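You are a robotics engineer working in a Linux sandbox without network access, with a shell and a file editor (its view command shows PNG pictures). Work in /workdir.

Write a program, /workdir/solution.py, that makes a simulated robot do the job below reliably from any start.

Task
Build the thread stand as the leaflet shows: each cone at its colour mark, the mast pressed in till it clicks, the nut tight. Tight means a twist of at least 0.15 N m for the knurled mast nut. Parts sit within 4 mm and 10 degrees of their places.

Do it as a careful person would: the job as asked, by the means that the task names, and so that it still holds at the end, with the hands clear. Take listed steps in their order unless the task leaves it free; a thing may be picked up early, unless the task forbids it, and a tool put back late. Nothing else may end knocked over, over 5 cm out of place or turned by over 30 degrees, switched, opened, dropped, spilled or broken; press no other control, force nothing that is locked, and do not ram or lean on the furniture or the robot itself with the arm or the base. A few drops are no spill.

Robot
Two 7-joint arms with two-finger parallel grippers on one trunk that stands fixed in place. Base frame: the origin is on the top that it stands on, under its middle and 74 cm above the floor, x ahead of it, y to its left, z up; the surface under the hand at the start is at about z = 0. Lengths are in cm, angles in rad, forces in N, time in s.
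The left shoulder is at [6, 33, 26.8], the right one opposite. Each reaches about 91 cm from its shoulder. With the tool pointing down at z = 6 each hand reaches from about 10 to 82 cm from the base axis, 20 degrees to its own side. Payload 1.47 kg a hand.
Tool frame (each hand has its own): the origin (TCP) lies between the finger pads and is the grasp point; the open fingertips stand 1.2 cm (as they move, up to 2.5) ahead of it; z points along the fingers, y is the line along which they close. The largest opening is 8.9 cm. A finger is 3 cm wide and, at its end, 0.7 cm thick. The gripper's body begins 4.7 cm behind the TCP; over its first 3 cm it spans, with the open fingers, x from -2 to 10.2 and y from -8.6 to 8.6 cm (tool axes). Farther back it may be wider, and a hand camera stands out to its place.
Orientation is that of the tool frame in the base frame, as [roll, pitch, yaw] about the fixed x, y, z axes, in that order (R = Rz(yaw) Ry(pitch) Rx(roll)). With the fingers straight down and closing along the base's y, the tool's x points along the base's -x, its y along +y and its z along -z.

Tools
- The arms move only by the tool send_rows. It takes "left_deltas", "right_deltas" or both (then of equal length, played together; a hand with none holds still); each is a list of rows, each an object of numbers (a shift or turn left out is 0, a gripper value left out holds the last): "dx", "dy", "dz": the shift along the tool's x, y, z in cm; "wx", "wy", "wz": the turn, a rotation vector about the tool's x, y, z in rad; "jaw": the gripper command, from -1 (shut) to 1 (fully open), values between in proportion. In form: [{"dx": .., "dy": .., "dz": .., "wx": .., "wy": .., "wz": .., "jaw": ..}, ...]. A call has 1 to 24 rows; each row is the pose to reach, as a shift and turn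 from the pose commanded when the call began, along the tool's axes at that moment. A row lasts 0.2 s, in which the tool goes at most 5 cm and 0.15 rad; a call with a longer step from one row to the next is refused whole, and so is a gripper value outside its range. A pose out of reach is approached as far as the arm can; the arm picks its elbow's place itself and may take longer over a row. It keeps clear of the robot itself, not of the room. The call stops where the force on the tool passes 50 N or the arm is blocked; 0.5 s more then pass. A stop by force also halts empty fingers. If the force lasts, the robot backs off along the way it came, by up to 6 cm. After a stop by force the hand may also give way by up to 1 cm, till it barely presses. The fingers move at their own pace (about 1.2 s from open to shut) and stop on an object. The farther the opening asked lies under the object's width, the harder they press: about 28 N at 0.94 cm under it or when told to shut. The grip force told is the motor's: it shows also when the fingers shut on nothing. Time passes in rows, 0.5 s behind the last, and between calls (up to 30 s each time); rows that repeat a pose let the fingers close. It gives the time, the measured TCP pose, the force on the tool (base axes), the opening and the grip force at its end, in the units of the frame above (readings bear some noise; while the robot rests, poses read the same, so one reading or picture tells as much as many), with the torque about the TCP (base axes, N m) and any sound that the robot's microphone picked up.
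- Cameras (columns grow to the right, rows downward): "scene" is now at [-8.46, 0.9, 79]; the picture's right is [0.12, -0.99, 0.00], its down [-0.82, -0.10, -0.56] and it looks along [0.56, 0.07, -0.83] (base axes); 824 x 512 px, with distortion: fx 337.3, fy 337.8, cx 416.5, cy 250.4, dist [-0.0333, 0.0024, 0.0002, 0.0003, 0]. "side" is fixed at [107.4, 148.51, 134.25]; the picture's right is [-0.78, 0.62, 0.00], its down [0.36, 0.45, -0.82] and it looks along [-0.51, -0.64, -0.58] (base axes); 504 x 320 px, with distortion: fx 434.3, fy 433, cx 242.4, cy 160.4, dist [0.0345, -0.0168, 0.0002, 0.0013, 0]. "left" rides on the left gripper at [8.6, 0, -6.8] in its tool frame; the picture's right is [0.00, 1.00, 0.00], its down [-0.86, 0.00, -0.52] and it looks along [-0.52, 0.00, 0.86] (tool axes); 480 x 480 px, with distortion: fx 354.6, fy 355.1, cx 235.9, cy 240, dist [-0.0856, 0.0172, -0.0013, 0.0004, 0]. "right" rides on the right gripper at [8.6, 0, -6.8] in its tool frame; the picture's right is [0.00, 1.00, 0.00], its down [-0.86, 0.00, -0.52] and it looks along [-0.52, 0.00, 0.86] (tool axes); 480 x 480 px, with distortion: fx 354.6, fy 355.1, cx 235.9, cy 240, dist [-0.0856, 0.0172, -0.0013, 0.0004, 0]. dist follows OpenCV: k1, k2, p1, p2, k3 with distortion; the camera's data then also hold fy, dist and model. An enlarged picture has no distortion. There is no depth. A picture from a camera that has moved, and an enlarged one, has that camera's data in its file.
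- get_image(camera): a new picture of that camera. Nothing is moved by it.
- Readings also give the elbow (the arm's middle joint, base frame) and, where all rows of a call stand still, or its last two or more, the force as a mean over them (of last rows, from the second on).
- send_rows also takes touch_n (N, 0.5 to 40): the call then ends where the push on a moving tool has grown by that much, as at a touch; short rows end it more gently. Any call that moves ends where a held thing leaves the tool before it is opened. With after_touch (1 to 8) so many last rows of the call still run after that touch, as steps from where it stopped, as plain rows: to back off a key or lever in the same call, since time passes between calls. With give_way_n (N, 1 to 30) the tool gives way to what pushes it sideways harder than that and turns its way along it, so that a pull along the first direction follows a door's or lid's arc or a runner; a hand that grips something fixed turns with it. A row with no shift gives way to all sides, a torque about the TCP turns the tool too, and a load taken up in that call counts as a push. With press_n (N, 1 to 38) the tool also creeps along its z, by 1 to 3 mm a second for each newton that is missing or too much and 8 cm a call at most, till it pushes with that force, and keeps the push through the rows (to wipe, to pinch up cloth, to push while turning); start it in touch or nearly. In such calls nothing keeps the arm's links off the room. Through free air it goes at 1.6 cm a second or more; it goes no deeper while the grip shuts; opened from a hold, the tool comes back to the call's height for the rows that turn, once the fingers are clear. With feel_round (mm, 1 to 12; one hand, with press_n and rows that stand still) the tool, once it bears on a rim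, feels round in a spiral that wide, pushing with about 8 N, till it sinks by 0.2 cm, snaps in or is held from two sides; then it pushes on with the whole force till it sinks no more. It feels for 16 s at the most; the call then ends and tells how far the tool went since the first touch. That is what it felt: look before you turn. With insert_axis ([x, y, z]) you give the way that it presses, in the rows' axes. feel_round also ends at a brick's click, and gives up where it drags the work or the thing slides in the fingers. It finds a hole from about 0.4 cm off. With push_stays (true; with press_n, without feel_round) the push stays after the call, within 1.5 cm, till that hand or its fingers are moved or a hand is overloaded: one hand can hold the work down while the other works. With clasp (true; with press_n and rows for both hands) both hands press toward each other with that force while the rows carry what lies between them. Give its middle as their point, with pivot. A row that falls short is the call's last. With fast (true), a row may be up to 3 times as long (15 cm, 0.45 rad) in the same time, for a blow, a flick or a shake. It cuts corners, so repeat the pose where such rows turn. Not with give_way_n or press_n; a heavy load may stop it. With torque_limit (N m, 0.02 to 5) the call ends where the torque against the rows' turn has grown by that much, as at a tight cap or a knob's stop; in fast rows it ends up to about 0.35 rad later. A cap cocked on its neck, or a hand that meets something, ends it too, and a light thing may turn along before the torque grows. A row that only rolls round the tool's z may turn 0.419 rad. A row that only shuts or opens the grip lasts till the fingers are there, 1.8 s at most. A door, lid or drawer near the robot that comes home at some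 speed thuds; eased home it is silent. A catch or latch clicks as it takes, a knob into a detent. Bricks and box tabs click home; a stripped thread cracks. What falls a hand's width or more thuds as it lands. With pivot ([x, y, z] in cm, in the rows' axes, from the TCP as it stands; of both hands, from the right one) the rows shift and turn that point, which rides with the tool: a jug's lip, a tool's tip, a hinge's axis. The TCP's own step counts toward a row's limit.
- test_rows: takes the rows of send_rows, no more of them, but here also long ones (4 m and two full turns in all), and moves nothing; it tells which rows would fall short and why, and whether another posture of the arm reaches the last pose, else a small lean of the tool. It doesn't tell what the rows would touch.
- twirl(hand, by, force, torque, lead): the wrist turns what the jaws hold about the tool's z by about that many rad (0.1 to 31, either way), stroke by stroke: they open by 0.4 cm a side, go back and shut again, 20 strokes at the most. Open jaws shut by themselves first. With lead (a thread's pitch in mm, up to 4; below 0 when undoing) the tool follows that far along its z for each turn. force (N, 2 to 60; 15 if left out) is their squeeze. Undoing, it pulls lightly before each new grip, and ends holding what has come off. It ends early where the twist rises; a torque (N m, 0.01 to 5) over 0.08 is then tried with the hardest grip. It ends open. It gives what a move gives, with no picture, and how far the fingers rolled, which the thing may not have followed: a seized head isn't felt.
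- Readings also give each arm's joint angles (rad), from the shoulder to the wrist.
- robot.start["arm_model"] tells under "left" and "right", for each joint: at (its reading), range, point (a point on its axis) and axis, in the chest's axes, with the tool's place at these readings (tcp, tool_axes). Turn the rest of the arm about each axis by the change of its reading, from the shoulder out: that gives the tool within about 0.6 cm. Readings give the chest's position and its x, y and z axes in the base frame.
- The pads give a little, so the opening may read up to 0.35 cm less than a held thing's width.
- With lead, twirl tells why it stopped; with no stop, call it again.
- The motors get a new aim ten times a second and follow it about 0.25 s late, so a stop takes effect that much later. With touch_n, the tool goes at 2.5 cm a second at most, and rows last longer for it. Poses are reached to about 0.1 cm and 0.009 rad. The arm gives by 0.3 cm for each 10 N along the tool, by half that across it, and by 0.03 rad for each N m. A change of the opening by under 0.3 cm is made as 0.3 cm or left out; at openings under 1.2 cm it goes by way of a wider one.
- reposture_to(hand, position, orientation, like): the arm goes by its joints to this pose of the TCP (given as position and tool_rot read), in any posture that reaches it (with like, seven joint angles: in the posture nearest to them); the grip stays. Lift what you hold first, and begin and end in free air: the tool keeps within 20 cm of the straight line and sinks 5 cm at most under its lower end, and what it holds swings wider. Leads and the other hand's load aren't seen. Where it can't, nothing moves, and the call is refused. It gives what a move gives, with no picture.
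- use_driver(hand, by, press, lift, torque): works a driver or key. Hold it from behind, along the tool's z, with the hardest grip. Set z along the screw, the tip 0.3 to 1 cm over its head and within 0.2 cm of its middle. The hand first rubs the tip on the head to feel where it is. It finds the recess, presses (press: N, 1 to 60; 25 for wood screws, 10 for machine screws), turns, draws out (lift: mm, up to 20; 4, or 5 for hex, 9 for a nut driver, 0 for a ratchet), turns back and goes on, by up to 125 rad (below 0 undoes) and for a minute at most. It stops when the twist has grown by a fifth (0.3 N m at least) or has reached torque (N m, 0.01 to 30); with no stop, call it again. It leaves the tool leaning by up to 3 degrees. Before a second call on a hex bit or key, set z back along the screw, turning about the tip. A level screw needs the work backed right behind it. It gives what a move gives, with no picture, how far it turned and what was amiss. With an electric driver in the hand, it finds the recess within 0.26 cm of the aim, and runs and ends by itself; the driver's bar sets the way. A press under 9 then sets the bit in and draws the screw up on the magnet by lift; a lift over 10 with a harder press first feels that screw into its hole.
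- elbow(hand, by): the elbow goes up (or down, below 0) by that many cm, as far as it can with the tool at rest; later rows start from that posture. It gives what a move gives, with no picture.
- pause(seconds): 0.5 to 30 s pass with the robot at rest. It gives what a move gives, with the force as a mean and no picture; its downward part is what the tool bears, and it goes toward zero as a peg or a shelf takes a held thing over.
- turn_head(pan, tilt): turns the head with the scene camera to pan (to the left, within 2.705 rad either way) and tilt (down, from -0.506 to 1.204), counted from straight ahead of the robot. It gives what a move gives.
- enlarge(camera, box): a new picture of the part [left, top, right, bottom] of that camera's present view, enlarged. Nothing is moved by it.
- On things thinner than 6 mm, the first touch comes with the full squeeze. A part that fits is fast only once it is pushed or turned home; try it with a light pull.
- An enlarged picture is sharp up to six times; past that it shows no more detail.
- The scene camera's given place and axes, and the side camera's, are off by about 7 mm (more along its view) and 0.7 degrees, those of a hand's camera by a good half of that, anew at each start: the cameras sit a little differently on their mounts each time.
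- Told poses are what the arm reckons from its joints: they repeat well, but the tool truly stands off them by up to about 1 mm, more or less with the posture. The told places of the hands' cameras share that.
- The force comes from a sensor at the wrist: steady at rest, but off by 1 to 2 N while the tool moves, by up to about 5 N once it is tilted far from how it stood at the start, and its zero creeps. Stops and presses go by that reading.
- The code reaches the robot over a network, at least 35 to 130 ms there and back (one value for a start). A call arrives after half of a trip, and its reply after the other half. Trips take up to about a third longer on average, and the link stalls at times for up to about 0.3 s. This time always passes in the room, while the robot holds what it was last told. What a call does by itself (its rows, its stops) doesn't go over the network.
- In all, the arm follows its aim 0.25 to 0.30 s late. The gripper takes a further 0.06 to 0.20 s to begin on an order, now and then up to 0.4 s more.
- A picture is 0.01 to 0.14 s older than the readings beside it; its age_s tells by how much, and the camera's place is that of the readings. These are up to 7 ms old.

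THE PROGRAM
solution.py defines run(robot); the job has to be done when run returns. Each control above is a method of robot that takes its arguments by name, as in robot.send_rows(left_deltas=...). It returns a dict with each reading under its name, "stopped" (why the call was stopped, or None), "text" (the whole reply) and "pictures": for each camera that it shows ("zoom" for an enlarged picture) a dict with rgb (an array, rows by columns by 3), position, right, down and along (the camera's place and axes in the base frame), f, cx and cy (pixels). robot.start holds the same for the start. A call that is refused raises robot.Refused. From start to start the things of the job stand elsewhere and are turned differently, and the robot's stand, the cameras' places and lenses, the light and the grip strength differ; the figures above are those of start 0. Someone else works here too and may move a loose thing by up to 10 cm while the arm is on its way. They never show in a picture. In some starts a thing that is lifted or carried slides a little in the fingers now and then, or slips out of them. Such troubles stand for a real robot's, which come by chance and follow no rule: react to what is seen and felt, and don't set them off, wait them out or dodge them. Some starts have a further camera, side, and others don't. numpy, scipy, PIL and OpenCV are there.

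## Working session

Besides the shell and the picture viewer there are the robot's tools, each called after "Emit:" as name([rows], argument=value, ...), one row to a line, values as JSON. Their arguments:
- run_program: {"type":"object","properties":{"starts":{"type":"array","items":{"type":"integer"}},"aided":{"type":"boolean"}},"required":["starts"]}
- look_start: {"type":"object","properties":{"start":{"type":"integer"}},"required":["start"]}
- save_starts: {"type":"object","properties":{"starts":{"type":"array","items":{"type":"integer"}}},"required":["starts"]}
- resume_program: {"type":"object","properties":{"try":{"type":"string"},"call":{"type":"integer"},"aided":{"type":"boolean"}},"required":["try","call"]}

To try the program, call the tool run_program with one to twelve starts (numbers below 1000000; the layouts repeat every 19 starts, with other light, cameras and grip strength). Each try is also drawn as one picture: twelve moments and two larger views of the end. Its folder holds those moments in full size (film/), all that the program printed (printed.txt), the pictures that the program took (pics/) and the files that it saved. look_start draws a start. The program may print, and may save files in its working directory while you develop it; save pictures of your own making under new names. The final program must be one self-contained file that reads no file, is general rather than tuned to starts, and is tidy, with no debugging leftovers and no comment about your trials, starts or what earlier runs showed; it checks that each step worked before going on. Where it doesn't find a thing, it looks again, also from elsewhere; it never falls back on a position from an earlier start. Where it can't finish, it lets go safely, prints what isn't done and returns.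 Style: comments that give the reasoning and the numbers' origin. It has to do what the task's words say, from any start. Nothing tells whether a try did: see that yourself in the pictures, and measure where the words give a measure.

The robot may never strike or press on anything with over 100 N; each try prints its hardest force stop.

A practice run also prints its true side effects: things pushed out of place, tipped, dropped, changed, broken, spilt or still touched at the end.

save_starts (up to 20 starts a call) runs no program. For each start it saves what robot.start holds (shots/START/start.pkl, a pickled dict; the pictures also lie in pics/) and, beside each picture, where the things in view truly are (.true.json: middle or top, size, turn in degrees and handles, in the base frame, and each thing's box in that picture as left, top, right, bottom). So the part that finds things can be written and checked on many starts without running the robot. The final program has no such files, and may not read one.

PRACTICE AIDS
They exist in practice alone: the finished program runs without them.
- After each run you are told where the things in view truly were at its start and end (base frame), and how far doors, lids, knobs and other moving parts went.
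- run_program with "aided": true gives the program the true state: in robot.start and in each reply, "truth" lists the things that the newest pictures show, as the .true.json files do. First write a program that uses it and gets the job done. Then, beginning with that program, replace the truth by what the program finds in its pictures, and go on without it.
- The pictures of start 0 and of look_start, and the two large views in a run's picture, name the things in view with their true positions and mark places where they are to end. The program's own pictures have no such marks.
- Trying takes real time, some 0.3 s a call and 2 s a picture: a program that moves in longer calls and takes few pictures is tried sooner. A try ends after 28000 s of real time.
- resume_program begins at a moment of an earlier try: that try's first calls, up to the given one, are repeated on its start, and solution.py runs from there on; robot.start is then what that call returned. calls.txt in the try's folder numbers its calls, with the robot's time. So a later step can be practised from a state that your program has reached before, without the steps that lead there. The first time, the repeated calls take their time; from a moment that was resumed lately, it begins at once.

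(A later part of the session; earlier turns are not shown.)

View /workdir/tmp/m.jpg

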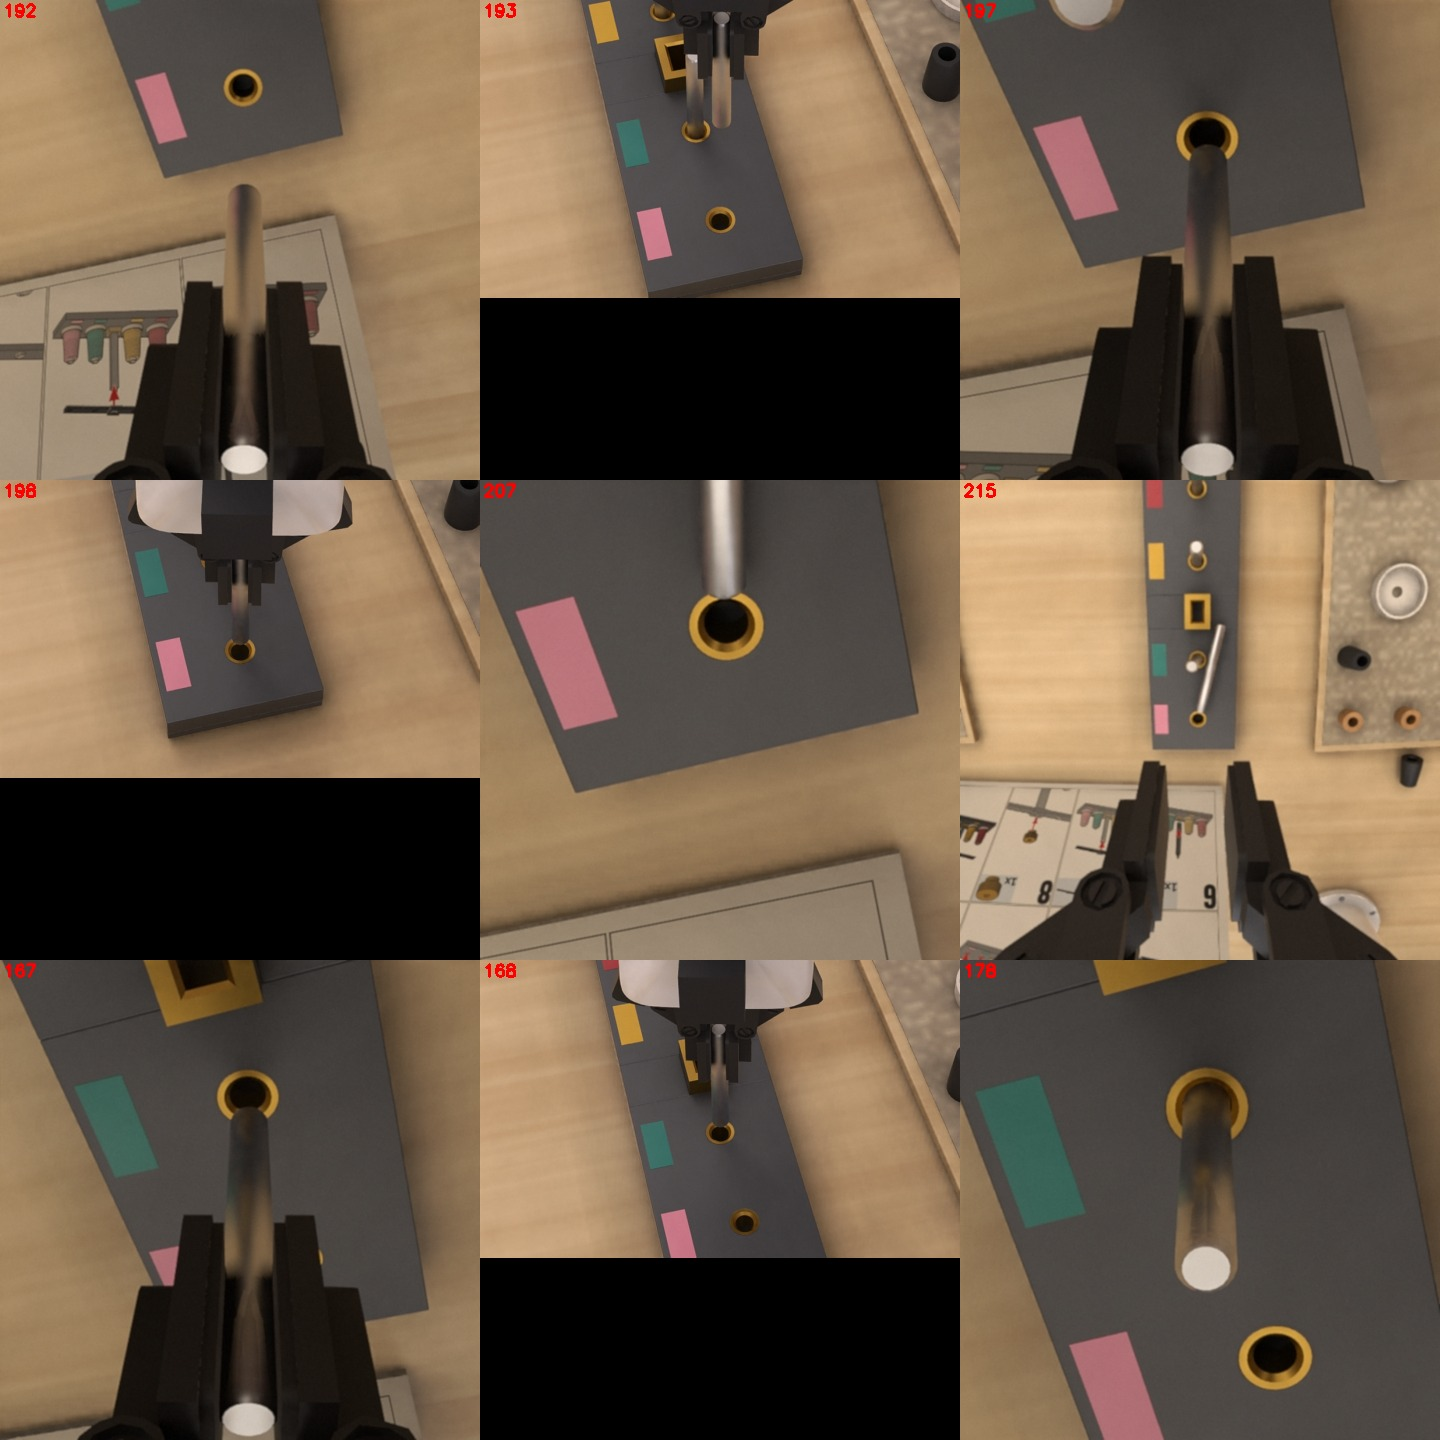

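```bash
cd /workdir && grep -n "" runs/030_start124/log.txt | sed -n '/checkpoint 3f1/,/checkpoint 5f1/p' | cut -c1-250; for n in 162 167 178 192 197 207 131 135 148; do echo $n $(cat runs/031_start118/pics/${n}_zoom.json); done; cat dev/replay.py
```

```text
139:== checkpoint 3f1 call 124 t 225.6 cpu 56 real 287
140:plan pin [ 35.88 -14.39   5.7 ] left cost 0.5 direct [0.   0.   8.39 0.   3.14 0.  ]
141:   #125 227.0s l send_ 1 [0. 0. 0.]  p [56.22 14.   20.93] F [-0.4  0.1  0.3] w 2.95 0.0 
142:   aim reset [-0.8   1.66 -0.13] [3.3  3.08 0.62]
143:spot pin [ 35.99 -14.29   5.7 ] [0.11 0.1  0.  ] sup 0.61 0.85 [n12]
144:   #129 230.7s l send_ 1 [ 0.16 -0.29  0.02]  p [ 36.15 -14.19  20.85] F [-0.4  0.   0.1] w 2.95 0.1 
145:   aim reset [ 0.97 -1.57  0.36] [-4.59 -3.    0.85]
146:   #130 235.9s l send_ 23 [-0.06  0.11 11.26] {'touch_n': 5} p [ 35.97 -14.21   9.64] F [-0.2  0.2  0.1] w 2.95 0.0 
147:   #131 237.3s l send_ 1 [0. 0. 0.]  p [ 35.97 -14.22   9.65] F [-0.4  0.   0.1] w 0.99 27.3 
148:grip 0.99 for 1.0 off [-0.24  0.69  0.64]
149:   #132 238.9s l send_ 5 [ 0.  0. -2.]  p [ 35.98 -14.28  11.69] F [-0.2  0.1 -0.2] w 0.99 28.0 
150:   #133 240.9s l send_ 7 [ 0.   0.  -9.3]  p [ 35.96 -14.25  20.87] F [-0.2  0.2 -0.2] w 0.99 28.2 
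151:   #135 243.5s l send_ 1 [ 0.   -0.    0.39] {'touch_n': 5} p [46.95 12.36 20.56] F [-0.3  0.1  0.1] w 0.99 27.9 
152:  slide 0.51 0.50 [ 0.36  0.22 -0.06 -0.    0.2   0.  ]
153:gauge pin load [-0.16  0.03 -0.12 -0.16 -0.58  0.  ] base [ 0.33  0.26 -0.3 ] -0.02 play [0. 0.] scene [-0.77 -0.42  1.14] sup [0.74 0.64 0.97 0.38 0.64 0.63 0.97 0.63] [n13]
154:   #139 250.3s l send_ 9 [-0.02  0.02  8.79] {'touch_n': 5} p [46.78 12.34 11.79] F [-0.2 -0.1  0.1] w 0.99 27.9 
155:  slide 0.47 0.47 [-0.11 -0.03  0.06  0.   -0.13  0.  ]
156:gauge pin load [-0.01  0.1  -0.31  0.03 -0.05  0.  ] base [-0.16 -0.01 -0.19] -0.02 play [0. 0.] scene [-1.34 -0.62  1.66] sup [0.69 0.58 0.96 0.3  0.62 0.61 0.97 0.39] [n14]
157:   #143 254.2s l send_ 3 [0.02 0.   0.86] {'touch_n': 5} p [46.84 12.32 10.89] F [-0.4  0.   0. ] w 0.99 27.8 
158:   miss mm [ 0.41 -0.37] [ 0.41 -0.37]
159:   #144 256.8s l send_ 10 [-0.01  0.    0.98] {'touch_n': 3} p [46.86 12.27  9.93] F [-0.2  0.1  0. ] w 0.99 28.0 
160:   #145 259.8s l send_ 12 [-0.01  0.    0.96] {'touch_n': 3} p [46.82 12.32  9.26] F [-0.3 -0.2  0.6] w 0.99 27.8 stopped in row 12 (left hand): TOUCH
161:   lowered to 0.80 for 0.81 [-0.3 -0.2  0.6]
162:   #146 261.0s l send_ 1 [0. 0. 0.]  p [46.81 12.32  9.25] F [-0.2 -0.1  0. ] w 1.96 0.0 
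163:   #147 262.4s l send_ 4 [ 0.02 -0.   -2.  ]  p [46.88 12.35 11.26] F [-0.3  0.  -0.1] w 1.96 0.0 
164:   #148 264.4s l send_ 7 [ 0.08 -0.02 -9.69]  p [46.9  12.33 21.  ] F [-0.4  0.2  0.1] w 1.96 0.0 
165:height pin [-0.03  0.03 -0.02] sup 0.77 0.82 [n15]
166:== checkpoint 4f1 call 150 t 265.6 cpu 59 real 341
167:plan pin [35.43 -8.    5.7 ] left cost 0.5 direct [0.   0.   8.39 0.   3.14 0.  ]
168:   #151 267.3s l send_ 1 [0. 0. 0.]  p [46.89 12.32 20.95] F [-0.5  0.3  0. ] w 2.95 0.0 
169:spot pin [35.58 -7.93  5.7 ] [0.16 0.08 0.  ] sup 0.65 0.84 [n16]
170:   #155 272.5s l send_ 1 [ 0.12 -0.09  0.  ]  p [35.61 -7.88 20.91] F [-0.3  0.1  0. ] w 2.95 0.1 
171:   #156 277.7s l send_ 23 [-0.  -0.  11.3] {'touch_n': 5} p [35.56 -7.87  9.54] F [-0.4  0.2  0.4] w 2.95 0.0 
172:   #157 279.1s l send_ 1 [0. 0. 0.]  p [35.57 -7.9   9.55] F [-0.4  0.3  0.2] w 0.99 27.8 
173:grip 0.99 for 1.0 off [-0.14  0.25 -0.36]
174:   #158 280.8s l send_ 5 [ 0.  0. -2.]  p [35.56 -7.92 11.59] F [-0.2  0.2 -0.3] w 0.99 28.0 
175:   #159 282.8s l send_ 7 [ 0.   0.  -9.3]  p [35.61 -7.92 20.97] F [-0.4  0.  -0.2] w 0.99 27.9 
176:   #161 285.1s l send_ 1 [ 0.   -0.    0.37] {'touch_n': 5} p [40.7  11.23 20.47] F [-0.3  0.1  0. ] w 0.99 27.5 
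177:  slide 0.51 0.55 [ 0.37  0.05 -0.04 -0.    0.05 -0.  ]
178:gauge pin load [ 0.54  0.17 -0.37 -0.02  0.13  0.  ] base [ 0.13  0.18 -0.04] 0.04 play [0. 0.] scene [-1.25 -0.51  1.34] sup [0.74 0.63 0.98 0.22 0.74 0.61 0.96 0.56] [n17]
179:   #165 292.0s l send_ 9 [-0.04  0.02  8.82] {'touch_n': 5} p [40.69 11.19 11.66] F [-0.3  0.1  0. ] w 0.99 28.2 
180:  slide 0.42 0.45 [ 0.07  0.05 -0.32  0.   -1.07 -0.  ]
181:gauge pin load [-0.1   0.01  0.22 -0.03 -0.16  0.  ] base [-0.44  0.02 -0.48] 0.00 play [0. 0.] scene [-1.64 -0.56  1.69] sup [0.64 0.63 0.99 0.2  0.71 0.6  0.97 0.37] [n18]
182:   #169 295.9s l send_ 3 [0.06 0.   0.9 ] {'touch_n': 5} p [40.69 11.18 10.75] F [-0.4  0.1  0.2] w 0.99 27.7 
183:   miss mm [ 0.37 -0.15] [ 0.37 -0.15]
184:   #170 298.5s l send_ 10 [0.   0.   0.98] {'touch_n': 3} p [40.71 11.17  9.75] F [-0.2  0.2  0.1] w 0.99 28.1 
185:   #171 301.3s l send_ 12 [0.  0.  0.9] {'touch_n': 3} p [40.74 11.2   9.17] F [-0.2  0.3  0.8] w 0.99 27.7 stopped in row 11 (left hand): TOUCH
186:   lowered to 0.85 for 0.83 [-0.2  0.3  0.8]
187:   #172 302.3s l send_ 1 [0. 0. 0.]  p [40.73 11.21  9.16] F [-0.3  0.2  0.3] w 1.96 0.1 
188:   #173 303.7s l send_ 4 [-0. -0. -2.]  p [40.74 11.17 11.17] F [-0.2  0.2  0.2] w 1.96 0.2 
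189:   #174 305.7s l send_ 7 [-0.02 -0.01 -9.68]  p [40.73 11.19 20.9 ] F [-0.3  0.1 -0.1] w 1.96 0.1 
190:height pin [-0.02  0.01  0.07] sup 0.78 0.85 [n19]
191:== checkpoint 5f1 call 176 t 306.9 cpu 63 real 392
162 {"position": [51.86, -15.86, 27.17], "right": [-0.2551, -0.967, 0.0039], "down": [-0.8256, 0.2199, 0.5198], "along": [-0.5035, 0.1293, -0.8543], "f": 567.8, "cx": 241.7, "cy": 214.0, "age_s": 0.028}
167 {"position": [51.88, -15.88, 18.41], "right": [-0.2551, -0.967, 0.0038], "down": [-0.8256, 0.2198, 0.5198], "along": [-0.5034, 0.1294, -0.8543], "f": 645.6, "cx": 247.6, "cy": 179.4, "age_s": 0.039}
178 {"position": [51.89, -15.92, 27.6], "right": [-0.255, -0.9669, 0.0037], "down": [-0.8257, 0.2197, 0.5196], "along": [-0.5032, 0.1294, -0.8544], "f": 1236.1, "cx": 246.7, "cy": 430.2, "age_s": 0.047}
192 {"position": [45.53, -15.89, 27.23], "right": [-0.2567, -0.9664, 0.004], "down": [-0.8263, 0.2216, 0.5179], "along": [-0.5015, 0.1297, -0.8554], "f": 568.0, "cx": 243.3, "cy": 214.8, "age_s": 0.023}
197 {"position": [45.43, -15.85, 18.5], "right": [-0.2567, -0.9665, 0.0038], "down": [-0.8307, 0.2226, 0.5102], "along": [-0.494, 0.1278, -0.86], "f": 648.2, "cx": 246.6, "cy": 180.2, "age_s": 0.037}
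207 {"position": [48.05, -16.42, 26.32], "right": [-0.2551, -0.9668, 0.0083], "down": [-0.7529, 0.2041, 0.6257], "along": [-0.6067, 0.1534, -0.7801], "f": 1102.8, "cx": 246.0, "cy": 426.1, "age_s": 0.022}
131 {"position": [61.29, -16.06, 27.26], "right": [-0.2559, -0.9667, 0.0015], "down": [-0.8269, 0.2197, 0.5176], "along": [-0.5006, 0.1313, -0.8556], "f": 576.6, "cx": 245.1, "cy": 214.5, "age_s": 0.034}
135 {"position": [61.17, -15.91, 18.43], "right": [-0.2558, -0.9667, 0.0011], "down": [-0.827, 0.2194, 0.5176], "along": [-0.5006, 0.1315, -0.8556], "f": 648.2, "cx": 246.6, "cy": 180.1, "age_s": 0.048}
148 {"position": [61.15, -15.81, 27.6], "right": [-0.2556, -0.9668, 0.0015], "down": [-0.8269, 0.2195, 0.5177], "along": [-0.5009, 0.131, -0.8556], "f": 1245.7, "cx": 241.4, "cy": 433.6, "age_s": 0.03}
# usage: replay.py RUN CKPT.. : runs the action after each checkpoint on the taped replies, with the current src
import sys
exec(open('/workdir/dev/core.py').read())
_crop=crop
os.makedirs('/workdir/runs/999_replay',exist_ok=True); os.chdir('/workdir/runs/999_replay')
STATE=None; exec(open('/workdir/dev/x_dev.py').read())
class End(BaseException): pass
def unpacked(r):
    r=dict(r); r['pictures']={c:dict(p,rgb=cv2.imdecode(np.frombuffer(p['rgb'],np.uint8),1)) for c,p in r['pictures'].items()}; return r
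class Replay:
    class Refused(Exception): pass
    def __init__(s,T,i):
        s.T,s.i=T,i+1; s.start=dict(next(e[2] for e in T[i::-1] if e[0]!='state' and not isinstance(e[2],str) and 'time_s' in e[2]),pictures={})
        if i<=1: s.start=unpacked(T[0][2])
    def put(s,*a): pass
    def __getattr__(s,name):
        def call(**k):
            j=s.i; pic=name in('enlarge','get_image')
            while j<len(s.T) and s.T[j][0]!='state':
                e=s.T[j]; ispic=e[0] in('enlarge','get_image')
                if not isinstance(e[2],str) and (e[0]==name or pic and ispic) and (not pic or e[1]['camera']==k['camera']):
                    # skip moves that the tape has beyond this one, up to the picture
                    s.i=j+1; r=unpacked(e[2])
                    if pic: p=list(r['pictures'].values())[0]; r['pictures']={'zoom':p,k['camera']:p}
                    return r
                if ispic and not pic: return dict(unpacked(next(e[2] for e in s.T[s.i-1::-1] if e[0]!='state' and not isinstance(e[2],str) and 'time_s' in e[2])),stopped=None)
                j+=1
            raise End
        return call
def job_at(T,name):
    i=[n for n,e in enumerate(T) if e[:2]==('state',name)][-1]; robot=Replay(T,i)
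    job=Job(robot) if i<=1 else restored(robot,T[i][2]); return job
if __name__=='__main__':
    T=list(tape(int(sys.argv[1]) if sys.argv[1].isdigit() else '/workdir/runs/'+sys.argv[1]+'/tape.pkl')); LOGF=sys.stdout
    for name in sys.argv[2:]:
        job=job_at(T,name); print('==',name)
        try: job.next_action()()
        except End: print('(end of tape)')
        except Trouble as t: print('TROUBLE',t)
```

```bash
cd /workdir && cat src/c_vision.py; sed -n 60,95p src/e_hand.py
```

```text
# ---------------------------------------------------------------------------
# Pictures: projecting the shapes, scoring a guess, and fitting it to edges.
# ---------------------------------------------------------------------------

# Ranges of log(red / green), log(blue / green) and log(green), each less the
# bare table's, which takes out a camera's colour cast and brightness. They
# hold nineteen in twenty of the values measured on the parts.
COLOURS = {
    "white": ((-0.14, -0.08), (0.17, 0.26), (-0.15, 0.6)),
    "grey": ((-0.22, -0.10), (0.21, 0.40), (-0.75, 0.1)),
    "steel": ((-0.18, -0.06), (0.13, 0.32), (-0.12, 0.7)),       # its highlight; the rest mirrors the room
    "slate": ((-0.18, -0.04), (0.15, 0.35), (-1.25, -0.5)),
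    "black": ((-0.16, -0.03), (0.12, 0.32), (-2.5, -0.95)),
    "wood": ((-0.025, 0.04), (-0.07, 0.04), (-0.6, 0.3)),
    "felt": ((-0.09, -0.035), (0.06, 0.16), (-0.5, 0.1)),
    "brown": ((0.08, 0.17), (-0.14, 0.0), (-0.75, -0.1)),
    "brass": ((-0.08, 0.22), (-0.9, -0.2), (-1.7, 0.6)),
    "red": ((0.40, 1.2), (0.15, 0.5), (-1.7, -0.3)),
    "yellow": ((0.03, 0.2), (-1.1, -0.26), (-0.85, 0.3)),
    "teal": ((-1.3, -0.33), (0.1, 0.32), (-1.2, 0.1)),
    "pink": ((0.12, 0.34), (0.27, 0.52), (-0.9, 0.25)),
}
TABLE = ((24.0, 69.0), (-73.0, 73.0))       # the part of the top that lies before the leaflet


def table_grid(step):
    return np.stack(np.meshgrid(*(np.arange(*span, step) for span in TABLE), 0), -1).reshape(-1, 3)


def sample(image, pixels):
    """Bilinear values of an image at an array of (column, row) places."""
    flat = pixels.reshape(-1, 2).astype(np.float32)
    padded = np.resize(flat, (-(-len(flat) // 1024), 1024, 2))
    values = cv2.remap(image, padded, None, cv2.INTER_LINEAR, borderMode=cv2.BORDER_REPLICATE)
    return values.reshape((-1,) + image.shape[2:])[:len(flat)].reshape(pixels.shape[:-1] + image.shape[2:])


def behind(balls, points, eye):
    """Which points the balls (x, y, z, radius) hide from an eye."""
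    to_balls = balls[:, :3] - eye
    along = unit(points - eye) @ to_balls.T
    crossed = (to_balls ** 2).sum(1) - along ** 2 < balls[:, 3] ** 2
    return (crossed & (along > 0) & (along < np.linalg.norm(points - eye, axis=1)[:, None])).any(1)


class View:
    """One picture with its camera. mount is that camera's error of place and
    turn; the array is shared, so a better calibration mends earlier views."""

    def __init__(self, picture, mount, blockers=(), balls=None):
        self.rgb = np.asarray(picture["rgb"], np.float32)
        u, _, vt = np.linalg.svd(np.array([picture["right"], picture["down"], picture["along"]], float).T)
        self.told = pose(picture["position"], u @ vt)
        self.focal = np.array([picture["f"], picture.get("fy", picture["f"])], float)
        # cx and cy count from a pixel's corner, OpenCV from its middle.
        self.centre = np.array([picture["cx"], picture["cy"]], float) - 0.5
        self.dist = np.array(picture.get("dist", np.zeros(5)), float)
        self.mount, self.blockers, self.balls = mount, list(blockers), balls
        self.fields, self.tints, self.liked = {}, None, (None, None)

    @property
    def eye(self):
        return self.told @ twist(self.mount)

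    def project(self, points, eye=None):
        p = undo(self.eye if eye is None else eye, points)
        xy = p[..., :2] / np.maximum(p[..., 2:], 1e-3)
        if self.dist.any():
            k1, k2, p1, p2, k3 = self.dist
            x, y = xy[..., 0], xy[..., 1]
            r = np.minimum(x * x + y * y, 2.5)
            gain = 1 + r * (k1 + r * (k2 + r * k3))
            xy = np.stack([x * gain + 2 * p1 * x * y + p2 * (r + 2 * x * x),
                           y * gain + 2 * p2 * x * y + p1 * (r + 2 * y * y)], -1)
        return xy * self.focal + self.centre

    def ground(self, pixels, height):
        """Where the rays through these pixels meet the level at that height."""
        K = np.array([[self.focal[0], 0, self.centre[0]], [0, self.focal[1], self.centre[1]], [0, 0, 1]])
        xy = cv2.undistortPoints(np.array(pixels, float).reshape(-1, 1, 2), K, self.dist).reshape(-1, 2)
        eye = self.eye
        rays = np.c_[xy, np.ones(len(xy))] @ eye[:3, :3].T
        return eye[:3, 3] + rays * ((height - eye[2, 3]) / np.minimum(rays[:, 2], -1e-3))[:, None]

    def scale(self, point):
        """Pixels for each cm at this point."""
        return self.focal[0] / max(undo(self.eye, point)[2], 1.0)

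    def inside(self, pixels, border=4):
        return (pixels >= border).all(-1) & (pixels < np.array(self.rgb.shape[1::-1]) - border).all(-1)

    def shows(self, points, others=()):
        """Which points lie in the picture, clear of the robot and of others."""
        eye = self.eye[:3, 3]
        seen = self.inside(self.project(points))
        for thing in (*self.blockers, *others):
            seen[seen] = ~thing.shape.hides(undo(thing.pose, points[seen]), undo(thing.pose, eye), 0.06)
        if self.balls is not None and seen.any():
            seen[seen] = ~behind(self.balls, points[seen], eye)
        return seen

    def edges(self, thing, others=()):
        """The thing's edge points that this picture can show, in its frame."""
        edges = thing.shape.edges(undo(thing.pose, self.eye[:3, 3]))
        return edges[self.shows(apply(thing.pose, edges[:, :3]), others)]

    def outline(self, place, edges):
        """Pixels of edge points, and the unit normals of the edges there."""
        at = self.project(apply(place, edges[:, :3]))
        way = unit(self.project(apply(place, edges[:, :3] + 0.01 * edges[:, 3:])) - at)
        return at, np.c_[-way[:, 1], way[:, 0]]

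    def likeness(self, colour):
        """For each pixel, from 0 to 1, how well it has that colour."""
        if self.tints is None:
            level = np.log(cv2.GaussianBlur(self.rgb, (0, 0), 1.0) + 10)
            tints = np.stack([level[..., 0] - level[..., 1], level[..., 2] - level[..., 1], level[..., 1]], -1)
            places = table_grid(1.5)
            places = places[self.shows(places)]
            top = sample(tints, self.project(places)) if len(places) > 20 else tints[::9, ::9].reshape(-1, 3)
            # Bare wood is the warmest wide area; only small parts are warmer.
            order = np.argsort(top[:, 0] - top[:, 1])
            self.tints = tints - np.median(top[order[int(0.65 * len(top)):int(0.92 * len(top))]], 0)
        if self.liked[0] != colour:
            low, high = np.array(COLOURS[colour], np.float32).T
            off = np.maximum(np.maximum(low - self.tints, self.tints - high), 0) / np.float32([0.025, 0.035, 0.15])
            self.liked = colour, np.exp(-(off ** 2).sum(2))
        return self.liked[1]

    def field(self, spread):
        """The direction of the edges at each pixel, as a doubled angle so that
        light on dark and dark on light count alike. Its length nears 1 where
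        the brightness steps by well over 5 %, whatever the light."""
        spread = 0.7 * 1.4 ** round(np.log(max(spread, 0.7) / 0.7) / np.log(1.4))
        if spread not in self.fields:
            level = cv2.GaussianBlur(np.log(self.rgb + 20), (0, 0), 0.8)
            gx, gy = (cv2.Sobel(level, -1, dx, 1 - dx, scale=0.125) for dx in (1, 0))
            parts = np.stack([(gx * gx - gy * gy).mean(2), (2 * gx * gy).mean(2), (gx * gx + gy * gy).mean(2)], -1)
            parts = cv2.GaussianBlur(parts, (0, 0), spread)
            self.fields[spread] = parts[..., :2] / (parts[..., 2:] + 0.012 ** 2 / max(spread, 1.0))
        return self.fields[spread]

    def agreement(self, at, normals, spread):
        """For each edge point, from -1 to 1: does an edge run that way there?"""
        doubled = np.stack([normals[..., 0] ** 2 - normals[..., 1] ** 2, 2 * normals[..., 0] * normals[..., 1]], -1)
        return (sample(self.field(spread), at) * doubled).sum(-1) * self.inside(at, 1)

    def nearest_edges(self, at, normals, reach):
        """Search across each edge point for the strongest step within reach
        pixels. Gives the places found and a weight for each, 0 for none."""
        steps = np.arange(-reach - 3, reach + 3.01, 0.5)
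        across = at[:, None] + steps[:, None] * normals[:, None]
        way = np.c_[normals[:, 1], -normals[:, 0]][:, None]
        profile = sum(sample(self.rgb, across + k * way) for k in (-2.0, -0.7, 0.7, 2.0)) / 4
        slope = np.linalg.norm(gaussian_filter1d(profile, 1.4, axis=1, order=1), axis=2)
        contrast = slope / (profile.mean(2) + 20)
        peak = (slope[:, 1:-1] > slope[:, :-2]) & (slope[:, 1:-1] >= slope[:, 2:]) & (abs(steps[1:-1]) <= reach)
        merit = peak * np.sqrt(contrast[:, 1:-1]) * np.exp(-(steps[1:-1] / reach) ** 2)
        rows, i = np.arange(len(at)), merit.argmax(1) + 1
        before, top, after = slope[rows, i - 1], slope[rows, i], slope[rows, i + 1]
        offset = steps[i] + np.clip(0.25 * (before - after) / (before - 2 * top + after - 1e-9), -0.25, 0.25)
        weight = np.clip((contrast[rows, i] - 0.008) / 0.03, 0, 1) * (merit.max(1) > 0)
        return at + offset[:, None] * normals, weight


def support(thing, views, others=()):
    """How well the pictures' edges bear a guess out, from 0 for none to 1, and
    the share of its edges that the best picture shows."""
    values, share = [], 0.0
    for view in views:
        every = thing.shape.edges(undo(thing.pose, view.eye[:3, 3]))
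        edges = every[view.shows(apply(thing.pose, every[:, :3]), others)]
        share = max(share, len(edges) / max(len(every), 1))
        if len(edges):
            values.append(view.agreement(*view.outline(thing.pose, edges), 0.03 * view.scale(thing.middle)))
    return (float(np.concatenate(values).mean()) if values else 0.0), share


def best_shift(sightings, reach, axes=np.eye(3)[:2]):
    """The common shift, by up to reach along two axes, that lays the things'
    edges best on the pictures, and how well they agree then. sightings are
    (view, thing, others). This takes a guess near enough for fit_edges."""
    total, scale = np.zeros(3), sightings[0][0].scale(sightings[0][1].middle)
    while True:
        step = max(reach / 14, 0.03, 0.7 / scale)
        ticks = np.arange(-reach, reach + step / 2, step)
        shifts = total + np.stack(np.meshgrid(ticks, ticks), -1).reshape(-1, 2) @ axes
        agreed = []
        for view, thing, others in sightings:
            edges = view.edges(thing.at(shifted(thing.pose, total)), others)
            if len(edges) >= 8:
                edges = edges[::len(edges) // 250 + 1]
                at = view.project(apply(thing.pose, edges[:, :3]) + shifts[:, None])
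                spread = 0.6 * step * view.scale(thing.middle)
                agreed.append(view.agreement(at, view.outline(thing.pose, edges)[1], spread))
        if not agreed:
            return total, 0.0
        score = np.hstack(agreed).mean(1)
        total, reach = shifts[score.argmax()], 2.5 * step
        if step <= max(0.05, 1 / scale):
            return total, score.max()


def slide(thing, view, reach, others=()):
    """The thing shifted over the table to where it fits the picture best."""
    return thing.at(shifted(thing.pose, best_shift([(view, thing, others)], reach)[0]))


def fit_edges(sightings, place, sigma, reaches, start=None):
    """Least squares over parameters x, each with its prior spread in sigma.
    sightings are (view, thing, others); place(x, k) gives the k-th sighting's
    eye and the thing's pose. Each round pairs the edge points anew with what
    the picture has within that round's reach (cm)."""
    sigma = np.asarray(sigma, float)
    free = np.flatnonzero(sigma > 0)
    x = np.zeros(len(sigma)) if start is None else start.copy()
    for reach in reaches:
        pairs = []
        for k, (view, thing, others) in enumerate(sightings):
            eye, where = place(x, k)
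            # A changed eye is put on the thing, so that the view can stay as it is.
            seen = thing.at(view.eye @ inverse(eye) @ where)
            edges = view.edges(seen, others)
            if len(edges):
                at, normals = view.outline(seen.pose, edges)
                found, weight = view.nearest_edges(at, normals, max(2.0, reach * view.scale(seen.middle)))
                pairs.append((k, view, edges[:, :3], found, normals, weight))
        if not pairs:
            break

        def misses(x):
            out = []
            for k, view, points, found, normals, _ in pairs:
                eye, where = place(x, k)
                out.append(((view.project(apply(where, points), eye) - found) * normals).sum(1))
            return np.concatenate(out)

        miss, weight = misses(x), np.concatenate([p[-1] for p in pairs])
        if (weight > 0).sum() < 6:
            break
        J = np.stack([(misses(x + 1e-4 * np.eye(len(x))[i]) - miss) / 1e-4 for i in free], 1)
        prior, step = 1 / sigma[free] ** 2, np.zeros(len(free))
        for _ in range(8):
            left = miss + J @ step
            spread = max(0.4, 1.5 * np.median(abs(left[weight > 0])))
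            # Neighbouring points err together, so about eight count as one.
            w = weight / (spread ** 2 + left ** 2) / 8
            step = np.linalg.solve(J.T @ (w[:, None] * J) + np.diag(prior), -J.T @ (w * miss) - prior * x[free])
        x[free] += step
    return x


def refine(thing, views, sigma, others=(), reaches=(0.15, 0.1, 0.06, 0.05), axes=None):
    """The thing fitted to the pictures. sigma tells how far it may shift along,
    and turn about, the axes (the base frame's, if none are given)."""
    frame, eyes = pose(thing.middle, axes), [view.eye for view in views]
    x = fit_edges([(view, thing, others) for view in views],
                  lambda x, k: (eyes[k], about(frame, x) @ thing.pose), sigma, reaches)
    return thing.at(about(frame, x) @ thing.pose)
        """What the fingers hold, posed in the base frame."""
        return self.held.at(self.tool @ self.held.pose)

    def rough_balls(self):
        return np.vstack([self.model.links(self.joints)[1][0], carried(self.tool, ROUGH_GRIPPER)])

    def end_balls(self):
        balls = gripper_balls(self.opening)
        if self.held is None:
            return balls
        points = apply(self.held.pose, self.held.shape.points)
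        return np.vstack([balls, np.c_[points, np.full(len(points), 0.1)]])

    def clearance(self, joints, end_balls=None, other_arm=True):
        """For rows of joint angles, the gaps of the links' balls to the room
        and to the robot itself and, for a travel, those of gripper and load."""
        tools, links = self.model.links(joints)
        things = list(self.rig.things)
        if end_balls is not None:
            things += [CLUTTER] + ([self.other.load] if self.other.held else [])
        body = np.concatenate([links, carried(tools, ROUGH_GRIPPER)], 1)
        # The balls run from the shoulder (0 to 5) over the forearm (to 14) and
        # the wrist (from 17) to the gripper (the last eight).
        found = [gaps(links, things), gaps(body[:, 6:], FIXTURES, -np.inf),
                 gaps_between(body[:, 17:], body[:, :6]), gaps_between(body[:, -7:], body[:, 6:15])]
        if other_arm:
            found.append(gaps_between(body, self.other.rough_balls()) - 2)
        if end_balls is not None:
            ends = carried(tools, end_balls)
            found += [gaps(ends, things + FIXTURES), gaps_between(ends[:, ::3], body[:, :13])]
        return np.concatenate(found, 1)

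    def would_hide(self, joints, points):
        """Whether the arm in this posture hides most of the points from the scene camera."""
        (tool,), (links,) = self.model.links(joints)
        balls = np.vstack([links, carried(tool, ROUGH_GRIPPER[ROUGH_GRIPPER[:, 2] < -6])])
```

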